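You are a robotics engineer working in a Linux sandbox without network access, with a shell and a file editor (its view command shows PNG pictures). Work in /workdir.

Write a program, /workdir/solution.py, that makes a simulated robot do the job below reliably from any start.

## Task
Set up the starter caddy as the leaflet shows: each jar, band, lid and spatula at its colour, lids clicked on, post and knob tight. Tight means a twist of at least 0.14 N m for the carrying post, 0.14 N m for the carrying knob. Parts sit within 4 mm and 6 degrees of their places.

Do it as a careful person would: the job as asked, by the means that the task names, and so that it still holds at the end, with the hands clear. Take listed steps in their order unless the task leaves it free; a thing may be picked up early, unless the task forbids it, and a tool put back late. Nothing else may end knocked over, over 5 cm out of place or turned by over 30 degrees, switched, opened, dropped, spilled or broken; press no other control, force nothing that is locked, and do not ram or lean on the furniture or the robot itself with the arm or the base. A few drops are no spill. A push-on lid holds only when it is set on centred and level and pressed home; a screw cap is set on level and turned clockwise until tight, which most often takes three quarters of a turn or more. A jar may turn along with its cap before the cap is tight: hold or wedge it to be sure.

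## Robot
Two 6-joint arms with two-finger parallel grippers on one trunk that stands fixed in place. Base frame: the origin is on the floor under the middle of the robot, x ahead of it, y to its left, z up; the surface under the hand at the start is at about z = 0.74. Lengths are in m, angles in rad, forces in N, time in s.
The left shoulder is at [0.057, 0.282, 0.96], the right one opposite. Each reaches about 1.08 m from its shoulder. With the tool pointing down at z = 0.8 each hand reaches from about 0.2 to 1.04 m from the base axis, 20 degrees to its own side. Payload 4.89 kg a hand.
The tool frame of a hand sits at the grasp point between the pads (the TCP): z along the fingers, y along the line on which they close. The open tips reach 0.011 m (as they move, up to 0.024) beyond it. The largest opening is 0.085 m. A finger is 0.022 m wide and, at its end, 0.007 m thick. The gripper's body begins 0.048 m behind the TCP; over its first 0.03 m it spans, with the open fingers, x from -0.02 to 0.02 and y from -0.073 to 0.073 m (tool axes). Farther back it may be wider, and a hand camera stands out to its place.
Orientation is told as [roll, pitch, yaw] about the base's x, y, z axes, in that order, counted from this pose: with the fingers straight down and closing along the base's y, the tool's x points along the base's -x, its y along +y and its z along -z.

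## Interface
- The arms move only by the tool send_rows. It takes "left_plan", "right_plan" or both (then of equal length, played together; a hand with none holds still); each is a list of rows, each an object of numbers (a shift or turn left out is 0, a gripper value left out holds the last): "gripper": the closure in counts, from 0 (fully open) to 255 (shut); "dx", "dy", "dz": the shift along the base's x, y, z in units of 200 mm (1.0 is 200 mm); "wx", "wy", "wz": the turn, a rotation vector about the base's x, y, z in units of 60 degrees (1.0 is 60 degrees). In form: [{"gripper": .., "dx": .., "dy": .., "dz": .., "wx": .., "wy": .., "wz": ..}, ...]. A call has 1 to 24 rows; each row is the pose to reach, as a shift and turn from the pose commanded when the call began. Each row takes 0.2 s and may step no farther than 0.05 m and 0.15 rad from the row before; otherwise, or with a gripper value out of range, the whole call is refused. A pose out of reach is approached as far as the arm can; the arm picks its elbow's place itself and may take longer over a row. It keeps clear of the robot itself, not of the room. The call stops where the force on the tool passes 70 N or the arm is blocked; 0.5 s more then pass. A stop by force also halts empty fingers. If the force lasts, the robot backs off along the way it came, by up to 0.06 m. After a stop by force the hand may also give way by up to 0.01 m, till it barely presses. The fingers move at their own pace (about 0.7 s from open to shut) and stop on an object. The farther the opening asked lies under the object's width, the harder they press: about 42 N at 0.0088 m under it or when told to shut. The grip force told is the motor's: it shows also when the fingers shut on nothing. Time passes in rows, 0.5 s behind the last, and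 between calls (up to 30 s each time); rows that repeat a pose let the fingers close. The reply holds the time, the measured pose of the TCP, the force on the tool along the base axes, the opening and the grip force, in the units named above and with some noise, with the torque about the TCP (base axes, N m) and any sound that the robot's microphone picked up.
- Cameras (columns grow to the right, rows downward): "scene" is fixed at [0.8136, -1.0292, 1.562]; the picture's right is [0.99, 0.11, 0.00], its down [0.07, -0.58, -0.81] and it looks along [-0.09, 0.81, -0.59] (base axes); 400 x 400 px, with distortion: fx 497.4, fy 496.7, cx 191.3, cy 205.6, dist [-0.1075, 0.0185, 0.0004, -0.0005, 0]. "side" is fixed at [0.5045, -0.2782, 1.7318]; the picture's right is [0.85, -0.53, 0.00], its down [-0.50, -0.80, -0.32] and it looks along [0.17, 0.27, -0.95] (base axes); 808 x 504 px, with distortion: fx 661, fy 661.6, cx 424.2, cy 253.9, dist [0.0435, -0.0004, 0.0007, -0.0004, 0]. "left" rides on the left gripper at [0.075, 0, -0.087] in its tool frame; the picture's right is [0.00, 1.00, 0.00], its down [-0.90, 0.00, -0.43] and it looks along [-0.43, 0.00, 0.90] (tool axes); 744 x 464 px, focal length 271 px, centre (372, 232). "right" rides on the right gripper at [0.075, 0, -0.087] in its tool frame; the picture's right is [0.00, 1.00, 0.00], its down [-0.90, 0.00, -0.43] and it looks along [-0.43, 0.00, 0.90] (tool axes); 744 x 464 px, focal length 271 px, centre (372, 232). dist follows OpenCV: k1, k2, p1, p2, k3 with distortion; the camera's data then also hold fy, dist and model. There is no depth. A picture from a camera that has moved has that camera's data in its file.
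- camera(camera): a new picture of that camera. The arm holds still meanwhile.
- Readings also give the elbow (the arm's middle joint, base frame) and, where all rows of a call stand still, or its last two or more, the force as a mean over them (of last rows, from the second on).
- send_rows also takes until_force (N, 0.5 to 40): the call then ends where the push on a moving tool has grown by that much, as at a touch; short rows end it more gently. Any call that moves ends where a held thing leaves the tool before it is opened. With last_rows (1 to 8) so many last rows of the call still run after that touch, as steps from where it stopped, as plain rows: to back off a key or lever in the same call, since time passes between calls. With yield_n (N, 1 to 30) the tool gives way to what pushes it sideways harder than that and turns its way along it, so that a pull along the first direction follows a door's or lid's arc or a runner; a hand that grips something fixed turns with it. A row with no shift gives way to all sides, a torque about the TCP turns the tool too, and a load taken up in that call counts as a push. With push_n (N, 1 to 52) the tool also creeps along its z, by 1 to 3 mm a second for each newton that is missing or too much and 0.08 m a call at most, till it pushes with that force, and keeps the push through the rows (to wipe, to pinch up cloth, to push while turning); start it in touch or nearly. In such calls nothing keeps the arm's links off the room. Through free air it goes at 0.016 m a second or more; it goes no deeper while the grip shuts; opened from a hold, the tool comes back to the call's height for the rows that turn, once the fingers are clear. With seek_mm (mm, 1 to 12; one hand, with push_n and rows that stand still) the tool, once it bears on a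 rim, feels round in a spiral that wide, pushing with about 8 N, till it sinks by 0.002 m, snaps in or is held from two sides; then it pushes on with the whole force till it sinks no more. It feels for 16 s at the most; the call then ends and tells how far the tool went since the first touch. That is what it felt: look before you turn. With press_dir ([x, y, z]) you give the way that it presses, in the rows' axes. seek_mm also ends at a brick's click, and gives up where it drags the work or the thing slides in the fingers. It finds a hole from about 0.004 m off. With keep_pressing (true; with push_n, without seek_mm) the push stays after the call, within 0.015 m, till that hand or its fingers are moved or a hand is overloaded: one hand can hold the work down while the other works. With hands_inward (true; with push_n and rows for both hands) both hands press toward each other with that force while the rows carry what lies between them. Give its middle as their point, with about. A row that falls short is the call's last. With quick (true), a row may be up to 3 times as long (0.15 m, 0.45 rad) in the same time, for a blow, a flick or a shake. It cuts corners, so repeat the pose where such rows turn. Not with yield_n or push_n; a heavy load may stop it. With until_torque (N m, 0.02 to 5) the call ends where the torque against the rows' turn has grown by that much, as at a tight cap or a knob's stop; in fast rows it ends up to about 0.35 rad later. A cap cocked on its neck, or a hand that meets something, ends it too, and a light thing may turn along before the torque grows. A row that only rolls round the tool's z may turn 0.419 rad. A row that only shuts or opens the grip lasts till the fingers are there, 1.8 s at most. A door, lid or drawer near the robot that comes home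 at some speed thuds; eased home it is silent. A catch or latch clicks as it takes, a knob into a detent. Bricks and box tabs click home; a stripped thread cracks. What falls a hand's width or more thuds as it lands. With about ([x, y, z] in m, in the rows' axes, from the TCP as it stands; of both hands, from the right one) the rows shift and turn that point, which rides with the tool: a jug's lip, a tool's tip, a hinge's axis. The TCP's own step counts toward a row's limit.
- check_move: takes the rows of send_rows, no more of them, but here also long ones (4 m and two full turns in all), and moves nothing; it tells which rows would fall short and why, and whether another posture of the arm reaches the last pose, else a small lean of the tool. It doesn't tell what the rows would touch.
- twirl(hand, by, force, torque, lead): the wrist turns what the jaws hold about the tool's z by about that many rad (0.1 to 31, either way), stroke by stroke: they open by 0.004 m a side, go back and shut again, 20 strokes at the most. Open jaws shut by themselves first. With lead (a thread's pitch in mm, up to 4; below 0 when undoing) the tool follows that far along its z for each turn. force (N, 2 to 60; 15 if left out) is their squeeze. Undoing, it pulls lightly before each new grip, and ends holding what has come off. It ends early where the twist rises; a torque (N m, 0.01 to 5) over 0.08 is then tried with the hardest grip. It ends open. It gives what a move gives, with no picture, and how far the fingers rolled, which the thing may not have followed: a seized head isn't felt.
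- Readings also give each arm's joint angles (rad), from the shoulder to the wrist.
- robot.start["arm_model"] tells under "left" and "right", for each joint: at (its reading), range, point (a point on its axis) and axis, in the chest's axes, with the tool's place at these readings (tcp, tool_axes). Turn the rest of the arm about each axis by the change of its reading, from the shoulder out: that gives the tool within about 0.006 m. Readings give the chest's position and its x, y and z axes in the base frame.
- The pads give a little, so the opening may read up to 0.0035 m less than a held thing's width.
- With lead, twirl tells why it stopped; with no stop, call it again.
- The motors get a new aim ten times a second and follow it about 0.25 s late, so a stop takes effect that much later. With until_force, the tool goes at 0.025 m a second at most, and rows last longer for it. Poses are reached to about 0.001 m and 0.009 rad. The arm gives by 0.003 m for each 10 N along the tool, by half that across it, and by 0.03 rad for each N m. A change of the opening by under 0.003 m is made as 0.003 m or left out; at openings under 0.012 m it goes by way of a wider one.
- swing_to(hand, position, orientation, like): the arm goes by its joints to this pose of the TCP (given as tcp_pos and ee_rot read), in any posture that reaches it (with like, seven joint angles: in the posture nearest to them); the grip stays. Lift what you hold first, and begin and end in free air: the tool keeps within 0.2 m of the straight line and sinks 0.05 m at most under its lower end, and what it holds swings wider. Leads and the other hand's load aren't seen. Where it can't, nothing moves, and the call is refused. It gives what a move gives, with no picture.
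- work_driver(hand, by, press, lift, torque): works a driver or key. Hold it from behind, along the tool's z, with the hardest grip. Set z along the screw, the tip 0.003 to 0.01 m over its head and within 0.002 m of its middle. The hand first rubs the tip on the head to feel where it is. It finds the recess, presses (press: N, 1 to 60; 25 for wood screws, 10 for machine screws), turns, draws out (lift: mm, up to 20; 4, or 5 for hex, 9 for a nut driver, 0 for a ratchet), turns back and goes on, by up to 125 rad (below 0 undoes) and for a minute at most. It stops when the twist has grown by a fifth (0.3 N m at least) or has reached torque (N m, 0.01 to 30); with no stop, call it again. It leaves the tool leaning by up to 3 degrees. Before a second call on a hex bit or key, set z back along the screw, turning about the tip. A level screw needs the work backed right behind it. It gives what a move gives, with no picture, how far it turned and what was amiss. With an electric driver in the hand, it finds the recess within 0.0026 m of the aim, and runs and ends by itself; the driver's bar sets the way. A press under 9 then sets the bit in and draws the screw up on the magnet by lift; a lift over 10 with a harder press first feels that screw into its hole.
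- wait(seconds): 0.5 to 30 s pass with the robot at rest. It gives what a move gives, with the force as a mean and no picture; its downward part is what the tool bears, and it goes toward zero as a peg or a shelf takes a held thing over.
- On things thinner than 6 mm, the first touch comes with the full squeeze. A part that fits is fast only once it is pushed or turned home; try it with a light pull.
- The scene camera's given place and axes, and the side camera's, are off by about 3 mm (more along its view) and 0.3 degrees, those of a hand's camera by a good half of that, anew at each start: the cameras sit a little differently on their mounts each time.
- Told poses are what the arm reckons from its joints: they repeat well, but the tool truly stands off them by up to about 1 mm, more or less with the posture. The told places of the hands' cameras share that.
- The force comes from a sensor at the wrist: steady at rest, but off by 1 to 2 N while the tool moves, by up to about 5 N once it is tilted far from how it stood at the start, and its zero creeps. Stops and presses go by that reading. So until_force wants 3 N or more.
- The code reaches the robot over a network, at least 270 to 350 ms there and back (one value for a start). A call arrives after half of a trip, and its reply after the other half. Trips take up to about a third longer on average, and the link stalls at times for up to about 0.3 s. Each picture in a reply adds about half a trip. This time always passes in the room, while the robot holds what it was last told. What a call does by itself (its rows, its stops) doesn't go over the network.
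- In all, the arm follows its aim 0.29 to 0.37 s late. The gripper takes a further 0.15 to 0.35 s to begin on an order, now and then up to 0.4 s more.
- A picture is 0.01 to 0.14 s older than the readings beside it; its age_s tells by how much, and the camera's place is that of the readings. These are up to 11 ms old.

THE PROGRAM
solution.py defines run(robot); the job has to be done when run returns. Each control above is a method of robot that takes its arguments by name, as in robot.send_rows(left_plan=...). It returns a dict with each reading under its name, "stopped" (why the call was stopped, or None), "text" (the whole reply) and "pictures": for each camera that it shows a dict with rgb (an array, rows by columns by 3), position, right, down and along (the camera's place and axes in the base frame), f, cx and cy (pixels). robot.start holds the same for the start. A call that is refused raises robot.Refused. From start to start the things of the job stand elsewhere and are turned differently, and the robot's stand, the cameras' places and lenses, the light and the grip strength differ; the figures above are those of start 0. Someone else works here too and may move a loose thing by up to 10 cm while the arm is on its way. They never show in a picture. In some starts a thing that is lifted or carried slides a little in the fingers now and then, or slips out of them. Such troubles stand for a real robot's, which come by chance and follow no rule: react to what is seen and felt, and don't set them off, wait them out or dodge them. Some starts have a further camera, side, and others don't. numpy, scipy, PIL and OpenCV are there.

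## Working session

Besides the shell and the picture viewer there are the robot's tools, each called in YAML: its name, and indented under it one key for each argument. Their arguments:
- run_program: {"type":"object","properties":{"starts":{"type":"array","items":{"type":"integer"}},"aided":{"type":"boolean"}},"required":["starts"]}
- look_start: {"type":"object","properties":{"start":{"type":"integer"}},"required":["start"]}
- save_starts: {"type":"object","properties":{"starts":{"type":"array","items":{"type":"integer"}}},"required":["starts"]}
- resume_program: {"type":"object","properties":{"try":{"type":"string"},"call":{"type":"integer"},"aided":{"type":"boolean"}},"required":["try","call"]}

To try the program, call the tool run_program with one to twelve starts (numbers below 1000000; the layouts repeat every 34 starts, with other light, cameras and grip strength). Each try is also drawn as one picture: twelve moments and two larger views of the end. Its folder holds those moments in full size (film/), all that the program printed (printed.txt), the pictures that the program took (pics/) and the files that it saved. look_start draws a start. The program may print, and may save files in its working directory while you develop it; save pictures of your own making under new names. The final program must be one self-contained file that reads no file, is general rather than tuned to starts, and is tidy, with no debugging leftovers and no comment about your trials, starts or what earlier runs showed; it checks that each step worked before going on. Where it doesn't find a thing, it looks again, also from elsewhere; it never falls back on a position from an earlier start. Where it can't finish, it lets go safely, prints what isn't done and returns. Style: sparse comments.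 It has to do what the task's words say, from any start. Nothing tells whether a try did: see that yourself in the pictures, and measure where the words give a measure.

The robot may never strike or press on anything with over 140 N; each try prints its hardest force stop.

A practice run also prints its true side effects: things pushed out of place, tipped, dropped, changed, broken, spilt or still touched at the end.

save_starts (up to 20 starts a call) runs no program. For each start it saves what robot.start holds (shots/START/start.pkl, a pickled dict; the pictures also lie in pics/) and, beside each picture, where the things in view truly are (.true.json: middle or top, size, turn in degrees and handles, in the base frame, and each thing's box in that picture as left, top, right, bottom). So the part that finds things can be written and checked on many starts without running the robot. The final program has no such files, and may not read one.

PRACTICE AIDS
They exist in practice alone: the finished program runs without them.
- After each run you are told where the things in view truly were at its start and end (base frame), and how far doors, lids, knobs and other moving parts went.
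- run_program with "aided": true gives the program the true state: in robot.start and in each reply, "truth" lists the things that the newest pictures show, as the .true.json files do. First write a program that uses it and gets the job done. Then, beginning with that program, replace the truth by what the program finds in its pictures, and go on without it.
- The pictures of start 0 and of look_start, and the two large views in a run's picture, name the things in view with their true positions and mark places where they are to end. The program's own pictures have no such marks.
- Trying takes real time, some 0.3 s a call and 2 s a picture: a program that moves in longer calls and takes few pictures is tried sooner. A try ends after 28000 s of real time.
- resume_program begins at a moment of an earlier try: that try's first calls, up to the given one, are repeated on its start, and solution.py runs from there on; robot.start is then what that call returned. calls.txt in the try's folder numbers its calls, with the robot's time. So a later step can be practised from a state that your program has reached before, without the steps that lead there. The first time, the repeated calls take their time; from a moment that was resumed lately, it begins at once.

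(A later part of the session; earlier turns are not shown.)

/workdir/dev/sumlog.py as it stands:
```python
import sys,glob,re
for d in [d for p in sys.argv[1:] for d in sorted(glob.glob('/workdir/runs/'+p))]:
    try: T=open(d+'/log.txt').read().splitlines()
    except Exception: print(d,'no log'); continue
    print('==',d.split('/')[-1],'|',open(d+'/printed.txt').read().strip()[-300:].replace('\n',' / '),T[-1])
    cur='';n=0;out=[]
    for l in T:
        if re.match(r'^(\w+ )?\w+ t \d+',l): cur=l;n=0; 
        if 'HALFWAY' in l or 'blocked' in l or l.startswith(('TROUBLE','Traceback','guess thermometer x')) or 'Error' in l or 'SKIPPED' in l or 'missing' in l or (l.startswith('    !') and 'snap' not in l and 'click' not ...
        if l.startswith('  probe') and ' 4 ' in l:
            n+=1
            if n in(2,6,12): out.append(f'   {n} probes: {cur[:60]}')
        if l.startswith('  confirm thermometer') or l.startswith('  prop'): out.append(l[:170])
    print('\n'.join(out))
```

run_program:
  starts: [136,137,138,139,140,141,142,143,144,153,154,165]

```text
start 136: the program ran to its end; ended at 1835 s after 736 calls; force stops 0; side effects: none; picture: runs/023_start136/film.png
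truly, at the start (base frame, m): caddy base middle [0.672, -0.012, 0.76], turned -46.0 degrees; rye starter jar middle [0.543, -0.114, 0.779], turned 125.0 degrees; level band middle [0.769, -0.159, 0.746], turned -52.0 degrees; jar spatula middle [0.841, -0.22, 0.812], turned -45.0 degrees; wheat starter jar middle [0.623, 0.219, 0.779], turned 149.0 degrees; level band middle [0.697, -0.238, 0.746], turned 91.0 degrees; jar spatula middle [0.93, -0.131, 0.812], turned -45.0 degrees; spelt starter jar middle [0.464, 0.044, 0.779], turned -107.0 degrees; level band middle [0.832, 0.039, 0.746], turned -18.0 degrees; jar spatula middle [0.781, -0.279, 0.812], turned -45.0 degrees; barley starter jar middle [0.552, 0.117, 0.779], turned -71.0 degrees; level band middle [0.83, -0.104, 0.746], turned -123.0 degrees; jar spatula middle [0.87, -0.19, 0.812], turned -45.0 degrees; long thermometer middle [0.752, -0.312, 0.75], turned -154.0 degrees; marker pen middle [0.811, -0.25, 0.81], turned -45.0 degrees; jar lid middle [0.698, 0.306, 0.748], turned 99.0 degrees
truly, at the end (base frame, m): caddy base middle [0.671, -0.013, 0.76], turned -46.0 degrees; rye starter jar middle [0.666, 0.053, 0.789], turned 85.0 degrees; level band middle [0.666, 0.052, 0.796], turned 9.0 degrees; jar spatula middle [0.629, 0.09, 0.812], turned -47.0 degrees; wheat starter jar middle [0.735, -0.02, 0.789], turned 109.0 degrees; level band middle [0.735, -0.02, 0.796], turned 146.0 degrees; jar spatula middle [0.772, -0.058, 0.812], turned -46.0 degrees; spelt starter jar middle [0.606, -0.006, 0.789], turned -99.0 degrees; level band middle [0.606, -0.006, 0.796], turned -138.0 degrees; jar spatula middle [0.569, 0.032, 0.812], turned -45.0 degrees; barley starter jar middle [0.676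, -0.078, 0.789], turned -71.0 degrees; level band middle [0.676, -0.077, 0.796], turned -83.0 degrees; jar spatula middle [0.712, -0.116, 0.812], turned -47.0 degrees; long thermometer middle [0.624, -0.058, 0.801], turned 154.0 degrees; marker pen middle [0.715, 0.03, 0.81], turned -25.0 degrees; jar lid middle [0.666, 0.053, 0.823], turned 149.0 degrees
The caddy is set up.

start 137: the program ran to its end; ended at 1465 s after 602 calls; force stops 0; side effects: none; picture: runs/023_start137/film.png
truly, at the start (base frame, m): caddy base middle [0.703, 0.097, 0.76], turned -44.0 degrees; rye starter jar middle [0.515, 0.067, 0.779], turned 153.0 degrees; level band middle [0.789, -0.068, 0.746], turned -26.0 degrees; jar spatula middle [0.876, -0.114, 0.812], turned -45.0 degrees; wheat starter jar middle [0.769, 0.297, 0.779], turned 81.0 degrees; level band middle [0.603, -0.053, 0.746], turned -166.0 degrees; jar spatula middle [0.965, -0.025, 0.812], turned -45.0 degrees; spelt starter jar middle [0.514, 0.219, 0.779], turned 40.0 degrees; level band middle [0.943, 0.069, 0.746], turned -39.0 degrees; jar spatula middle [0.817, -0.173, 0.812], turned -45.0 degrees; barley starter jar middle [0.627, 0.292, 0.779], turned 84.0 degrees; level band middle [0.868, 0.005, 0.746], turned -40.0 degrees; jar spatula middle [0.906, -0.084, 0.812], turned -45.0 degrees; long thermometer middle [0.764, -0.209, 0.75], turned -126.0 degrees; marker pen middle [0.846, -0.144, 0.81], turned -45.0 degrees; jar lid middle [0.645, 0.475, 0.748], turned -34.0 degrees
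truly, at the end (base frame, m): caddy base middle [0.703, 0.097, 0.76], turned -44.0 degrees; rye starter jar middle [0.697, 0.162, 0.789], turned -137.0 degrees; level band middle [0.697, 0.162, 0.796], turned 43.0 degrees; jar spatula middle [0.659, 0.199, 0.812], turned -48.0 degrees; wheat starter jar middle [0.768, 0.093, 0.789], turned 31.0 degrees; level band middle [0.768, 0.092, 0.796], turned -96.0 degrees; jar spatula middle [0.805, 0.055, 0.812], turned -44.0 degrees; spelt starter jar middle [0.638, 0.101, 0.789], turned 30.0 degrees; level band middle [0.638, 0.101, 0.796], turned -38.0 degrees; jar spatula middle [0.6, 0.139, 0.812], turned -45.0 degrees; barley starter jar middle [0.71, 0.032, 0.789], turned 44.0 degrees; level band middle [0.71, 0.032, 0.796], turned -150.0 degrees; jar spatula middle [0.747, -0.005, 0.812], turned -44.0 degrees; long thermometer middle [0.657, 0.05, 0.801], turned 134.0 degrees; marker pen middle [0.746, 0.141, 0.81], turned -15.0 degrees; jar lid middle [0.697, 0.162, 0.823], turned -84.0 degrees
The caddy is set up.

start 138: the program ran to its end; ended at 1473 s after 597 calls; force stops 0; side effects: none; picture: runs/023_start138/film.png
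truly, at the start (base frame, m): caddy base middle [0.677, 0.013, 0.76], turned -41.0 degrees; rye starter jar middle [0.417, 0.033, 0.779], turned -97.0 degrees; level band middle [0.6, -0.14, 0.746], turned -64.0 degrees; jar spatula middle [0.819, -0.252, 0.812], turned -41.0 degrees; wheat starter jar middle [0.658, 0.24, 0.779], turned 117.0 degrees; level band middle [0.662, -0.223, 0.746], turned 104.0 degrees; jar spatula middle [0.902, -0.158, 0.812], turned -41.0 degrees; spelt starter jar middle [0.45, 0.129, 0.779], turned -137.0 degrees; level band middle [0.897, 0.003, 0.746], turned -153.0 degrees; jar spatula middle [0.763, -0.315, 0.812], turned -41.0 degrees; barley starter jar middle [0.558, 0.185, 0.779], turned -7.0 degrees; level band middle [0.767, -0.165, 0.746], turned 160.0 degrees; jar spatula middle [0.847, -0.221, 0.812], turned -41.0 degrees; long thermometer middle [0.872, -0.189, 0.801], turned -41.0 degrees; marker pen middle [0.791, -0.284, 0.81], turned -41.0 degrees; jar lid middle [0.6, 0.347, 0.748], turned -65.0 degrees
truly, at the end (base frame, m): caddy base middle [0.678, 0.011, 0.76], turned -42.0 degrees; rye starter jar middle [0.669, 0.075, 0.789], turned -117.0 degrees; level band middle [0.669, 0.076, 0.796], turned -25.0 degrees; jar spatula middle [0.629, 0.111, 0.812], turned -43.0 degrees; wheat starter jar middle [0.743, 0.009, 0.789], turned 67.0 degrees; level band middle [0.743, 0.009, 0.796], turned 134.0 degrees; jar spatula middle [0.783, -0.026, 0.812], turned -42.0 degrees; spelt starter jar middle [0.612, 0.013, 0.789], turned -128.0 degrees; level band middle [0.613, 0.013, 0.796], turned -143.0 degrees; jar spatula middle [0.573, 0.048, 0.812], turned -43.0 degrees; barley starter jar middle [0.687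, -0.054, 0.789], turned -37.0 degrees; level band middle [0.688, -0.054, 0.796], turned 20.0 degrees; jar spatula middle [0.726, -0.09, 0.812], turned -42.0 degrees; long thermometer middle [0.634, -0.039, 0.801], turned -42.0 degrees; marker pen middle [0.719, 0.057, 0.81], turned -11.0 degrees; jar lid middle [0.669, 0.075, 0.823], turned -105.0 degrees
The caddy is set up.

start 139: the program ran to its end; ended at 1604 s after 648 calls; force stops 0; side effects: none; picture: runs/023_start139/film.png
truly, at the start (base frame, m): caddy base middle [0.661, 0.011, 0.76], turned -45.0 degrees; rye starter jar middle [0.455, -0.007, 0.779], turned 16.0 degrees; level band middle [0.736, -0.195, 0.746], turned -58.0 degrees; jar spatula middle [0.841, -0.22, 0.812], turned -45.0 degrees; wheat starter jar middle [0.617, 0.234, 0.779], turned -145.0 degrees; level band middle [0.631, -0.162, 0.746], turned -22.0 degrees; jar spatula middle [0.93, -0.131, 0.812], turned -45.0 degrees; spelt starter jar middle [0.477, 0.092, 0.779], turned -41.0 degrees; level band middle [0.858, 0.018, 0.746], turned 17.0 degrees; jar spatula middle [0.781, -0.279, 0.812], turned -45.0 degrees; barley starter jar middle [0.544, 0.2, 0.779], turned -45.0 degrees; level band middle [0.816, -0.095, 0.746], turned 11.0 degrees; jar spatula middle [0.87, -0.19, 0.812], turned -45.0 degrees; long thermometer middle [1.035, -0.125, 0.75], turned 111.0 degrees; marker pen middle [0.811, -0.25, 0.81], turned -45.0 degrees; jar lid middle [0.593, 0.361, 0.748], turned 86.0 degrees
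truly, at the end (base frame, m): caddy base middle [0.661, 0.01, 0.76], turned -45.0 degrees; rye starter jar middle [0.655, 0.075, 0.789], turned 36.0 degrees; level band middle [0.656, 0.075, 0.796], turned -18.0 degrees; jar spatula middle [0.618, 0.112, 0.812], turned -45.0 degrees; wheat starter jar middle [0.727, 0.005, 0.789], turned -145.0 degrees; level band middle [0.727, 0.004, 0.796], turned 12.0 degrees; jar spatula middle [0.763, -0.032, 0.812], turned -45.0 degrees; spelt starter jar middle [0.595, 0.016, 0.789], turned -51.0 degrees; level band middle [0.595, 0.016, 0.796], turned 39.0 degrees; jar spatula middle [0.559, 0.053, 0.812], turned -45.0 degrees; barley starter jar middle [0.666, -0.055, 0.789], turned -45.0 degrees; level band middle [0.666, -0.055, 0.796], turned 44.0 degrees; jar spatula middle [0.704, -0.093, 0.812], turned -45.0 degrees; long thermometer middle [0.615, -0.036, 0.801], turned 145.0 degrees; marker pen middle [0.704, 0.054, 0.81], turned -25.0 degrees; jar lid middle [0.655, 0.075, 0.823], turned 46.0 degrees
The caddy is set up.

start 140: the program ran to its end; ended at 1485 s after 594 calls; force stops 0; side effects: none; picture: runs/023_start140/film.png
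truly, at the start (base frame, m): caddy base middle [0.661, 0.011, 0.76], turned -45.0 degrees; rye starter jar middle [0.537, -0.073, 0.779], turned 135.0 degrees; level band middle [0.763, -0.169, 0.746], turned 50.0 degrees; jar spatula middle [0.873, -0.195, 0.812], turned -48.0 degrees; wheat starter jar middle [0.718, 0.167, 0.779], turned 120.0 degrees; level band middle [0.666, -0.23, 0.746], turned 116.0 degrees; jar spatula middle [0.967, -0.111, 0.812], turned -48.0 degrees; spelt starter jar middle [0.447, 0.05, 0.779], turned -65.0 degrees; level band middle [0.901, -0.042, 0.746], turned -99.0 degrees; jar spatula middle [0.811, -0.252, 0.812], turned -48.0 degrees; barley starter jar middle [0.582, 0.18, 0.779], turned -70.0 degrees; level band middle [0.819, -0.095, 0.746], turned -72.0 degrees; jar spatula middle [0.904, -0.167, 0.812], turned -48.0 degrees; long thermometer middle [0.8, 0.075, 0.75], turned 14.0 degrees; marker pen middle [0.842, -0.224, 0.81], turned -48.0 degrees; jar lid middle [0.6, 0.324, 0.748], turned 142.0 degrees
truly, at the end (base frame, m): caddy base middle [0.66, 0.011, 0.76], turned -48.0 degrees; rye starter jar middle [0.658, 0.076, 0.789], turned 165.0 degrees; level band middle [0.658, 0.076, 0.796], turned 80.0 degrees; jar spatula middle [0.622, 0.115, 0.812], turned -49.0 degrees; wheat starter jar middle [0.725, 0.001, 0.789], turned 130.0 degrees; level band middle [0.725, 0.001, 0.796], turned 146.0 degrees; jar spatula middle [0.76, -0.038, 0.812], turned -48.0 degrees; spelt starter jar middle [0.596, 0.019, 0.789], turned -75.0 degrees; level band middle [0.595, 0.02, 0.796], turned -70.0 degrees; jar spatula middle [0.56, 0.059, 0.812], turned -49.0 degrees; barley starter jar middle [0.662, -0.055, 0.789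], turned -80.0 degrees; level band middle [0.662, -0.055, 0.796], turned -42.0 degrees; jar spatula middle [0.698, -0.094, 0.812], turned -49.0 degrees; long thermometer middle [0.611, -0.028, 0.801], turned 74.0 degrees; marker pen middle [0.706, 0.052, 0.81], turned -28.0 degrees; jar lid middle [0.658, 0.076, 0.823], turned 102.0 degrees
The caddy is set up.

start 141: the program ran to its end; ended at 1510 s after 601 calls; force stops 0; side effects: none; picture: runs/023_start141/film.png
truly, at the start (base frame, m): caddy base middle [0.696, 0.046, 0.76], turned -45.0 degrees; rye starter jar middle [0.503, 0.029, 0.779], turned -94.0 degrees; level band middle [0.785, -0.141, 0.746], turned -77.0 degrees; jar spatula middle [0.829, -0.223, 0.812], turned -47.0 degrees; wheat starter jar middle [0.693, 0.263, 0.779], turned 155.0 degrees; level band middle [0.682, -0.173, 0.746], turned 61.0 degrees; jar spatula middle [0.921, -0.137, 0.812], turned -47.0 degrees; spelt starter jar middle [0.459, 0.102, 0.779], turned 134.0 degrees; level band middle [0.889, 0.083, 0.746], turned -64.0 degrees; jar spatula middle [0.768, -0.281, 0.812], turned -47.0 degrees; barley starter jar middle [0.555, 0.165, 0.779], turned 69.0 degrees; level band middle [0.831, -0.057, 0.746], turned -43.0 degrees; jar spatula middle [0.86, -0.195, 0.812], turned -47.0 degrees; long thermometer middle [1.037, -0.007, 0.75], turned -87.0 degrees; marker pen middle [0.798, -0.252, 0.81], turned -47.0 degrees; jar lid middle [0.607, 0.388, 0.748], turned 63.0 degrees
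truly, at the end (base frame, m): caddy base middle [0.697, 0.045, 0.76], turned -45.0 degrees; rye starter jar middle [0.692, 0.11, 0.789], turned -74.0 degrees; level band middle [0.691, 0.11, 0.796], turned -28.0 degrees; jar spatula middle [0.654, 0.147, 0.812], turned -46.0 degrees; wheat starter jar middle [0.763, 0.039, 0.789], turned 105.0 degrees; level band middle [0.762, 0.039, 0.796], turned 130.0 degrees; jar spatula middle [0.8, 0.002, 0.812], turned -45.0 degrees; spelt starter jar middle [0.632, 0.051, 0.789], turned 144.0 degrees; level band middle [0.632, 0.051, 0.796], turned -75.0 degrees; jar spatula middle [0.595, 0.089, 0.812], turned -46.0 degrees; barley starter jar middle [0.703, -0.02, 0.789], turned 39.0 degrees; level band middle [0.702, -0.02, 0.796], turned -153.0 degrees; jar spatula middle [0.74, -0.058, 0.812], turned -45.0 degrees; long thermometer middle [0.651, -0.001, 0.801], turned 155.0 degrees; marker pen middle [0.741, 0.089, 0.81], turned -17.0 degrees; jar lid middle [0.692, 0.11, 0.823], turned 103.0 degrees
The caddy is set up.

start 142: the program ran to its end; ended at 1479 s after 609 calls; force stops 0; side effects: none; picture: runs/023_start142/film.png
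truly, at the start (base frame, m): caddy base middle [0.76, 0.037, 0.76], turned -88.0 degrees; rye starter jar middle [0.591, 0.183, 0.779], turned 62.0 degrees; level band middle [0.644, -0.169, 0.746], turned -106.0 degrees; jar spatula middle [0.742, -0.249, 0.812], turned -90.0 degrees; wheat starter jar middle [0.926, 0.136, 0.779], turned 74.0 degrees; level band middle [0.613, -0.027, 0.746], turned -23.0 degrees; jar spatula middle [0.868, -0.25, 0.812], turned -90.0 degrees; spelt starter jar middle [0.675, 0.237, 0.779], turned -87.0 degrees; level band middle [0.933, -0.097, 0.746], turned -110.0 degrees; jar spatula middle [0.658, -0.248, 0.812], turned -90.0 degrees; barley starter jar middle [0.841, 0.215, 0.779], turned -71.0 degrees; level band middle [0.791, -0.17, 0.746], turned -9.0 degrees; jar spatula middle [0.784, -0.249, 0.812], turned -90.0 degrees; long thermometer middle [0.825, -0.247, 0.801], turned -90.0 degrees; marker pen middle [0.7, -0.249, 0.81], turned -90.0 degrees; jar lid middle [0.929, 0.228, 0.748], turned 50.0 degrees
truly, at the end (base frame, m): caddy base middle [0.76, 0.036, 0.76], turned -88.0 degrees; rye starter jar middle [0.8, 0.088, 0.789], turned 82.0 degrees; level band middle [0.8, 0.088, 0.796], turned -66.0 degrees; jar spatula middle [0.797, 0.141, 0.812], turned -88.0 degrees; wheat starter jar middle [0.803, -0.012, 0.789], turned -76.0 degrees; level band middle [0.803, -0.012, 0.796], turned -43.0 degrees; jar spatula middle [0.805, -0.065, 0.812], turned -88.0 degrees; spelt starter jar middle [0.716, 0.084, 0.789], turned -98.0 degrees; level band middle [0.715, 0.084, 0.796], turned -111.0 degrees; jar spatula middle [0.714, 0.138, 0.812], turned -89.0 degrees; barley starter jar middle [0.72, -0.015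, 0.789], turned -72.0 degrees; level band middle [0.72, -0.015, 0.796], turned 41.0 degrees; jar spatula middle [0.722, -0.068, 0.812], turned -88.0 degrees; long thermometer middle [0.694, 0.035, 0.801], turned -91.0 degrees; marker pen middle [0.821, 0.038, 0.81], turned -72.0 degrees; jar lid middle [0.8, 0.088, 0.823], turned 50.0 degrees
The caddy is set up.

start 143: the program ran to its end; ended at 1634 s after 647 calls; force stops 0; side effects: none; picture: runs/023_start143/film.png
truly, at the start (base frame, m): caddy base middle [0.521, 0.078, 0.76], turned -141.0 degrees; rye starter jar middle [0.369, 0.166, 0.779], turned 45.0 degrees; level band middle [0.721, -0.039, 0.746], turned -41.0 degrees; jar spatula middle [0.821, -0.08, 0.812], turned -43.0 degrees; wheat starter jar middle [0.587, 0.37, 0.779], turned 63.0 degrees; level band middle [0.597, -0.088, 0.746], turned 131.0 degrees; jar spatula middle [0.907, 0.013, 0.812], turned -43.0 degrees; spelt starter jar middle [0.438, 0.211, 0.779], turned 176.0 degrees; level band middle [0.84, 0.128, 0.746], turned 142.0 degrees; jar spatula middle [0.764, -0.142, 0.812], turned -43.0 degrees; barley starter jar middle [0.631, 0.281, 0.779], turned 0.0 degrees; level band middle [0.75, 0.074, 0.746], turned -35.0 degrees; jar spatula middle [0.85, -0.049, 0.812], turned -43.0 degrees; long thermometer middle [0.695, -0.197, 0.75], turned -120.0 degrees; marker pen middle [0.793, -0.111, 0.81], turned -43.0 degrees; jar lid middle [0.547, 0.453, 0.748], turned 108.0 degrees
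truly, at the end (base frame, m): caddy base middle [0.52, 0.078, 0.76], turned -141.0 degrees; rye starter jar middle [0.586, 0.076, 0.789], turned 45.0 degrees; level band middle [0.586, 0.077, 0.796], turned -61.0 degrees; jar spatula middle [0.627, 0.11, 0.812], turned 39.0 degrees; wheat starter jar middle [0.508, 0.013, 0.789], turned -7.0 degrees; level band middle [0.508, 0.013, 0.796], turned 110.0 degrees; jar spatula middle [0.468, -0.02, 0.812], turned -140.0 degrees; spelt starter jar middle [0.533, 0.142, 0.789], turned -144.0 degrees; level band middle [0.533, 0.142, 0.796], turned 104.0 degrees; jar spatula middle [0.574, 0.175, 0.812], turned 38.0 degrees; barley starter jar middle [0.456, 0.078, 0.789], turned -20.0 degrees; level band middle [0.456, 0.079, 0.796], turned 65.0 degrees; jar spatula middle [0.414, 0.046, 0.812], turned 39.0 degrees; long thermometer middle [0.479, 0.123, 0.801], turned 102.0 degrees; marker pen middle [0.559, 0.03, 0.81], turned -73.0 degrees; jar lid middle [0.586, 0.076, 0.823], turned 58.0 degrees
The caddy is set up.

start 144: the program ran to its end; ended at 1661 s after 688 calls; force stops 0; side effects: none; picture: runs/023_start144/film.png
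truly, at the start (base frame, m): caddy base middle [0.611, -0.041, 0.76], turned -135.0 degrees; rye starter jar middle [0.411, 0.04, 0.779], turned 18.0 degrees; level band middle [0.752, -0.162, 0.746], turned -142.0 degrees; jar spatula middle [0.831, -0.223, 0.812], turned -42.0 degrees; wheat starter jar middle [0.703, 0.138, 0.779], turned -2.0 degrees; level band middle [0.668, -0.242, 0.746], turned -51.0 degrees; jar spatula middle [0.916, -0.13, 0.812], turned -42.0 degrees; spelt starter jar middle [0.486, 0.101, 0.779], turned -33.0 degrees; level band middle [0.827, 0.01, 0.746], turned 161.0 degrees; jar spatula middle [0.774, -0.285, 0.812], turned -42.0 degrees; barley starter jar middle [0.58, 0.165, 0.779], turned -34.0 degrees; level band middle [0.781, -0.073, 0.746], turned -53.0 degrees; jar spatula middle [0.859, -0.192, 0.812], turned -42.0 degrees; long thermometer middle [1.028, -0.04, 0.75], turned 47.0 degrees; marker pen middle [0.802, -0.254, 0.81], turned -42.0 degrees; jar lid middle [0.592, 0.308, 0.748], turned -100.0 degrees
truly, at the end (base frame, m): caddy base middle [0.611, -0.042, 0.76], turned -135.0 degrees; rye starter jar middle [0.676, -0.036, 0.789], turned 68.0 degrees; level band middle [0.676, -0.036, 0.796], turned 168.0 degrees; jar spatula middle [0.713, 0.001, 0.812], turned 46.0 degrees; wheat starter jar middle [0.605, -0.107, 0.789], turned -43.0 degrees; level band middle [0.605, -0.106, 0.796], turned -101.0 degrees; jar spatula middle [0.567, -0.145, 0.812], turned 45.0 degrees; spelt starter jar middle [0.616, 0.023, 0.789], turned -56.0 degrees; level band middle [0.616, 0.023, 0.796], turned 141.0 degrees; jar spatula middle [0.654, 0.06, 0.812], turned 45.0 degrees; barley starter jar middle [0.546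, -0.048, 0.789], turned -54.0 degrees; level band middle [0.546, -0.047, 0.796], turned -78.0 degrees; jar spatula middle [0.508, -0.085, 0.812], turned 44.0 degrees; long thermometer middle [1.051, 0.0, 0.75], turned -113.0 degrees; marker pen middle [0.654, -0.085, 0.81], turned -42.0 degrees; jar lid middle [0.676, -0.036, 0.824], turned -130.0 degrees
Not done: the thermometer (no hand can take the thermometer).

start 153: the program ran to its end; ended at 2212 s after 920 calls; force stops 0; side effects: none; picture: runs/023_start153/film.png
truly, at the start (base frame, m): caddy base middle [0.646, 0.11, 0.76], turned 40.0 degrees; rye starter jar middle [0.437, 0.132, 0.779], turned 140.0 degrees; level band middle [0.743, -0.06, 0.746], turned -53.0 degrees; jar spatula middle [0.868, -0.049, 0.812], turned -47.0 degrees; wheat starter jar middle [0.615, 0.397, 0.779], turned -168.0 degrees; level band middle [0.698, -0.125, 0.746], turned 45.0 degrees; jar spatula middle [0.96, 0.038, 0.812], turned -47.0 degrees; spelt starter jar middle [0.479, 0.253, 0.779], turned -49.0 degrees; level band middle [0.888, 0.138, 0.746], turned -127.0 degrees; jar spatula middle [0.807, -0.107, 0.812], turned -47.0 degrees; barley starter jar middle [0.696, 0.332, 0.779], turned -59.0 degrees; level band middle [0.814, 0.039, 0.746], turned -56.0 degrees; jar spatula middle [0.899, -0.02, 0.812], turned -47.0 degrees; long thermometer middle [0.837, 0.199, 0.75], turned 151.0 degrees; marker pen middle [0.838, -0.078, 0.81], turned -47.0 degrees; jar lid middle [0.553, 0.47, 0.748], turned -164.0 degrees
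truly, at the end (base frame, m): caddy base middle [0.646, 0.112, 0.76], turned 39.0 degrees; rye starter jar middle [0.581, 0.114, 0.789], turned 141.0 degrees; level band middle [0.58, 0.114, 0.796], turned 76.0 degrees; jar spatula middle [0.54, 0.08, 0.812], turned 39.0 degrees; wheat starter jar middle [0.658, 0.177, 0.789], turned -148.0 degrees; level band middle [0.659, 0.176, 0.796], turned -15.0 degrees; jar spatula middle [0.699, 0.209, 0.812], turned -141.0 degrees; spelt starter jar middle [0.633, 0.048, 0.789], turned -109.0 degrees; level band middle [0.633, 0.047, 0.796], turned -167.0 degrees; jar spatula middle [0.592, 0.015, 0.812], turned 38.0 degrees; barley starter jar middle [0.711, 0.112, 0.789], turned -108.0 degrees; level band middle [0.711, 0.112, 0.796], turned -86.0 degrees; jar spatula middle [0.752, 0.143, 0.812], turned 39.0 degrees; long thermometer middle [0.681, 0.062, 0.801], turned 133.0 degrees; marker pen middle [0.606, 0.16, 0.81], turned -67.0 degrees; jar lid middle [0.581, 0.114, 0.823], turned 126.0 degrees
The caddy is set up.

start 154: the program ran to its end; ended at 1499 s after 618 calls; force stops 0; side effects: none; picture: runs/023_start154/film.png
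truly, at the start (base frame, m): caddy base middle [0.614, -0.046, 0.76], turned -42.0 degrees; rye starter jar middle [0.387, 0.014, 0.779], turned 162.0 degrees; level band middle [0.734, -0.186, 0.746], turned -32.0 degrees; jar spatula middle [0.789, -0.283, 0.812], turned -43.0 degrees; wheat starter jar middle [0.652, 0.254, 0.779], turned 4.0 degrees; level band middle [0.52, -0.183, 0.746], turned -115.0 degrees; jar spatula middle [0.875, -0.191, 0.812], turned -43.0 degrees; spelt starter jar middle [0.463, 0.059, 0.779], turned -39.0 degrees; level band middle [0.851, -0.017, 0.746], turned 14.0 degrees; jar spatula middle [0.732, -0.344, 0.812], turned -43.0 degrees; barley starter jar middle [0.548, 0.199, 0.779], turned 180.0 degrees; level band middle [0.82, -0.135, 0.746], turned -128.0 degrees; jar spatula middle [0.818, -0.252, 0.812], turned -43.0 degrees; long thermometer middle [1.005, -0.154, 0.75], turned 33.0 degrees; marker pen middle [0.76, -0.314, 0.81], turned -43.0 degrees; jar lid middle [0.718, 0.353, 0.748], turned 55.0 degrees
truly, at the end (base frame, m): caddy base middle [0.614, -0.047, 0.76], turned -42.0 degrees; rye starter jar middle [0.605, 0.017, 0.789], turned 152.0 degrees; level band middle [0.605, 0.017, 0.796], turned 8.0 degrees; jar spatula middle [0.566, 0.053, 0.812], turned -42.0 degrees; wheat starter jar middle [0.68, -0.05, 0.789], turned -46.0 degrees; level band middle [0.681, -0.05, 0.796], turned -85.0 degrees; jar spatula middle [0.719, -0.085, 0.812], turned -42.0 degrees; spelt starter jar middle [0.549, -0.045, 0.789], turned -28.0 degrees; level band middle [0.548, -0.045, 0.796], turned 43.0 degrees; jar spatula middle [0.51, -0.01, 0.812], turned -43.0 degrees; barley starter jar middle [0.623, -0.112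, 0.789], turned 180.0 degrees; level band middle [0.623, -0.112, 0.796], turned 112.0 degrees; jar spatula middle [0.662, -0.148, 0.812], turned -43.0 degrees; long thermometer middle [0.57, -0.096, 0.801], turned 120.0 degrees; marker pen middle [0.656, -0.002, 0.81], turned -13.0 degrees; jar lid middle [0.605, 0.017, 0.823], turned 15.0 degrees
The caddy is set up.

start 165: the program ran to its end; ended at 1542 s after 641 calls; force stops 0; side effects: none; picture: runs/023_start165/film.png
truly, at the start (base frame, m): caddy base middle [0.762, -0.038, 0.76], turned 14.0 degrees; rye starter jar middle [0.609, 0.122, 0.779], turned -84.0 degrees; level band middle [0.705, -0.235, 0.746], turned -103.0 degrees; jar spatula middle [0.735, -0.334, 0.812], turned -92.0 degrees; wheat starter jar middle [0.893, 0.138, 0.779], turned -155.0 degrees; level band middle [0.589, -0.214, 0.746], turned -121.0 degrees; jar spatula middle [0.86, -0.337, 0.812], turned -92.0 degrees; spelt starter jar middle [0.716, 0.139, 0.779], turned -104.0 degrees; level band middle [0.889, -0.226, 0.746], turned -83.0 degrees; jar spatula middle [0.651, -0.331, 0.812], turned -92.0 degrees; barley starter jar middle [0.797, 0.144, 0.779], turned -86.0 degrees; level band middle [0.794, -0.235, 0.746], turned -160.0 degrees; jar spatula middle [0.776, -0.335, 0.812], turned -92.0 degrees; long thermometer middle [0.818, -0.334, 0.801], turned -92.0 degrees; marker pen middle [0.693, -0.333, 0.81], turned -92.0 degrees; jar lid middle [0.928, 0.25, 0.748], turned -151.0 degrees
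truly, at the end (base frame, m): caddy base middle [0.761, -0.038, 0.76], turned 14.0 degrees; rye starter jar middle [0.703, -0.009, 0.789], turned -94.0 degrees; level band middle [0.703, -0.009, 0.796], turned -4.0 degrees; jar spatula middle [0.651, -0.022, 0.812], turned 14.0 degrees; wheat starter jar middle [0.8, 0.015, 0.789], turned 145.0 degrees; level band middle [0.799, 0.015, 0.796], turned -31.0 degrees; jar spatula middle [0.851, 0.029, 0.812], turned 14.0 degrees; spelt starter jar middle [0.723, -0.091, 0.789], turned -124.0 degrees; level band middle [0.723, -0.09, 0.796], turned -163.0 degrees; jar spatula middle [0.672, -0.104, 0.812], turned 14.0 degrees; barley starter jar middle [0.82, -0.066, 0.789], turned -16.0 degrees; level band middle [0.821, -0.066, 0.796], turned 130.0 degrees; jar spatula middle [0.871, -0.053, 0.812], turned 18.0 degrees; long thermometer middle [0.778, -0.101, 0.801], turned -12.0 degrees; marker pen middle [0.746, 0.022, 0.81], turned -22.0 degrees; jar lid middle [0.703, -0.009, 0.823], turned 130.0 degrees
The caddy is set up.
```

```bash
cd /workdir; python dev/sumlog.py '023*' | cut -c1-220
```

```text
== 023_start136 | The caddy is set up. cpu 126
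   TROUBLE the right arm fell short: out of reach
       ! 786 left ['stopped in row 5 (left hand): the held thing left the tool; the commanded pose is now the measured one']
   TROUBLE the red jar slipped out of the fingers
       ! 1601 right ['stopped in row 6 (right hand): the held thing left the tool; the commanded pose is now the measured one']
   TROUBLE the red spatula slipped out of the fingers
   2 probes: thermometer t 1724 right lean 30 w 36.0 54.0 cost 6.6 
  prop [0.1, 0.9, 0.4] [0.1, -7.3, 105.1] [-1.4, 0.7, 0.3]
  confirm thermometer 162 0.83 0.8 [0.5, -0.1, -0.4] [-52.2, -48.5] mid [0.3, -2.8]  
  confirm thermometer 163 0.89 0.74 [0.5, -0.1, 0.2] [-60.3, -54.7] mid [0.3, -3.3]  
== 023_start137 | The caddy is set up. cpu 74
  prop [0.2, 0.6, 0.1] [-0.1, -7.8, 104.8] [1.0, -0.1, 2.1]
  confirm thermometer 117 0.8 0.82 [0.5, -0.3, -0.4] [-58.1, -50.7] mid [0.2, -3.2]  
  confirm thermometer 118 0.9 0.77 [0.3, 0.5, 0.1] [-66.8, -68.8] mid [-0.1, -3.8]  
== 023_start138 | The caddy is set up. cpu 70
  prop [0.6, 0.7, 0.4] [0.3, -7.7, 105.0] [0.7, 0.6, -0.5]
  confirm thermometer 117 0.79 0.81 [0.3, -0.5, -0.8] [-58.1, -64.5] mid [0.5, -4.0]  
  confirm thermometer 118 0.87 0.78 [0.9, -0.2, 0.2] [-66.8, -71.6] mid [0.7, -4.0]  
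== 023_start139 | The caddy is set up. cpu 92
   TROUBLE the yellow lid was not between the fingers
   thermometer t 1425 right lean 112 w 5.0 23.0 cost 9.5 HALFWAY
  prop [0.5, 1.7, 1.1] [0.2, -6.6, 105.8] [4.9, 6.0, 8.2]
  confirm thermometer 133 0.86 0.81 [0.3, -0.1, -0.1] [-53.7, -49.4] mid [0.1, -3.0]  
  confirm thermometer 134 0.86 0.76 [0.2, 0.2, 0.5] [-59.1, -62.5] mid [0.1, -3.5]  
== 023_start140 | The caddy is set up. cpu 73
  prop [0.8, -0.2, 0.6] [-7.5, -0.0, 105.3] [0.2, 0.2, 3.5]
  confirm thermometer 117 0.86 0.77 [-0.3, -0.3, 0.2] [-54.9, 64.3] mid [-3.7, -0.3]  
  confirm thermometer 118 0.87 0.72 [-0.2, -1.4, 0.5] [-61.0, 74.9] mid [-3.5, -0.8]  
== 023_start141 | The caddy is set up. cpu 82
   TROUBLE the red jar is not where it was
  prop [-0.6, 1.0, -0.0] [-0.2, -7.3, 104.7] [2.6, -1.5, 1.4]
  confirm thermometer 126 0.86 0.77 [0.4, -0.7, 0.1] [-5.2, 7.7] mid [0.3, 0.8]  
  confirm thermometer 127 0.89 0.73 [0.3, 0.8, 0.2] [-62.2, -65.4] mid [-0.2, -3.3]  
== 023_start142 | The caddy is set up. cpu 67
  prop [-0.0, 1.5, 0.7] [-0.1, -7.2, 105.3] [-0.4, -1.1, 0.8]
  confirm thermometer 118 0.77 0.77 [0.1, -0.9, -0.3] [-85.7, 7.3] mid [0.3, -3.7]  
  confirm thermometer 119 0.91 0.74 [0.1, 0.9, 0.0] [-90.4, -1.7] mid [-1.0, -4.0]  
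== 023_start143 | The caddy is set up. cpu 95
   TROUBLE the red jar is not where it was
   TROUBLE the thermometer cannot be set down as it is held
  prop [-0.8, 0.6, 0.3] [7.6, 0.4, 104.9] [-1.4, -0.8, 1.0]
  confirm thermometer 135 0.81 0.77 [0.2, -0.2, 0.2] [-56.4, -55.0] mid [3.4, 0.7]  
  confirm thermometer 136 0.89 0.79 [0.1, -0.1, 0.2] [-59.6, -59.1] mid [3.7, 0.6]  
== 023_start144 | Not done: the thermometer (no hand can take the thermometer). cpu 120
       ! 598 left ['stopped in row 4 (left hand): the held thing left the tool; the commanded pose is now the measured one']
   TROUBLE the green jar slipped out of the fingers
       missing red band
   TROUBLE the red jar is not where it was
       ! 1060 right ['stopped in row 7 (right hand): the held thing left the tool; the commanded pose is now the measured one']
   TROUBLE the green lid slipped out of the fingers
   thermometer t 1492 right lean 101 w 5.0 23.0 cost 11.9 HALFWAY
   TROUBLE the thermometer was not between the fingers
   thermometer t 1539 right lean 112 w 5.0 15.0 cost 13.7 HALFWAY
   TROUBLE the thermometer was not between the fingers
   TROUBLE no hand can take the thermometer
   TROUBLE no hand can take the thermometer
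   TROUBLE no hand can take the thermometer
== 023_start153 | The caddy is set up. cpu 212
   2 probes: yellow spatula t 1224 left lean 22 w 6.0 24.0 cost 2.0 
   thermometer t 1377 left lean 79 w 36.0 54.0 cost 5.4 HALFWAY
   TROUBLE the thermometer cannot be set down as it is held
   TROUBLE the thermometer cannot be set down as it is held
   TROUBLE the thermometer cannot be set down as it is held
   TROUBLE the thermometer cannot be set down as it is held
   TROUBLE the thermometer cannot be set down as it is held
   TROUBLE the thermometer cannot be set down as it is held
  prop [0.8, -0.2, -2.1] [-7.3, 0.2, 102.6] [-2.0, 2.2, -0.2]
  confirm thermometer 195 0.82 0.77 [0.0, -0.1, 0.5] [-68.9, -43.9] mid [-3.6, 0.4]  
   TROUBLE the yellow spatula is not in its seat
  confirm thermometer 196 0.91 0.79 [-0.6, 0.6, 0.5] [-67.1, -53.7] mid [-3.9, 0.9]  
  confirm thermometer 210 0.9 0.82 [0.3, 0.3, -0.1] [-68.6, -56.8] mid [-3.7, 0.9]  
== 023_start154 | The caddy is set up. cpu 93
   thermometer t 1334 right lean 109 w 5.0 23.0 cost 9.9 HALFWAY
  prop [0.2, 0.4, 0.6] [0.2, -7.4, 105.4] [1.3, 0.2, 0.3]
  confirm thermometer 127 0.85 0.82 [0.3, -0.3, 0.3] [-50.7, -54.3] mid [0.4, -3.3]  
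  confirm thermometer 128 0.87 0.8 [0.5, 0.1, 0.4] [-55.9, -62.8] mid [0.3, -3.3]  
== 023_start165 | The caddy is set up. cpu 71
  prop [0.2, 0.9, 0.1] [0.2, -7.5, 104.8] [-0.2, 0.4, -0.1]
  confirm thermometer 119 0.9 0.79 [0.2, 0.1, -0.9] [17.1, -76.4] mid [0.1, -3.4]  
   TROUBLE the red spatula stands askew
  confirm thermometer 120 0.9 0.71 [0.9, 0.2, -0.2] [10.9, -86.3] mid [0.4, -3.9]  
  confirm thermometer 129 0.91 0.7 [0.5, 0.0, 0.0] [4.8, -87.0] mid [0.5, -4.0]  
```

```bash
cd /workdir; grep -v "cand\|^found\|  base" runs/023_start144/log.txt | sed -n '/^thermometer/,$p' | grep -v "confirm [^t]" | cut -c1-200 | head -40
```

```text
thermometer t 1492 right lean 101 w 5.0 23.0 cost 11.9 HALFWAY
  sight 134 0.65 0.69 [-0.7, 0.6, 0.0] tilt [703.9, -691.7]
  gripped 0.0 23.7 [-0.0, -0.1, 1.7]
TROUBLE the thermometer was not between the fingers
  locate thermometer [1028.2, -39.0, 755.0] [136, 137, 138] 0.79 [992.6, 4.1, 741.4]
  close [136, 137, 138, 139, 140] 0.79 [992.2, 3.9, 741.4] 81 
thermometer t 1539 right lean 112 w 5.0 15.0 cost 13.7 HALFWAY
  sight 141 0.74 0.77 [-0.7, -1.1, 0.0] tilt [889.7, -426.9]
  gripped 0.0 22.0 [-0.4, -0.5, 1.6]
TROUBLE the thermometer was not between the fingers
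  locate thermometer [1040.4, -20.6, 755.0] [143, 144, 145] 0.8 [997.1, 12.3, 741.4]
  close [143, 144, 145, 146, 147] 0.8 [996.8, 11.9, 741.4] 81 
TROUBLE no hand can take the thermometer
TROUBLE no hand can take the thermometer
TROUBLE no hand can take the thermometer
cpu 120
```

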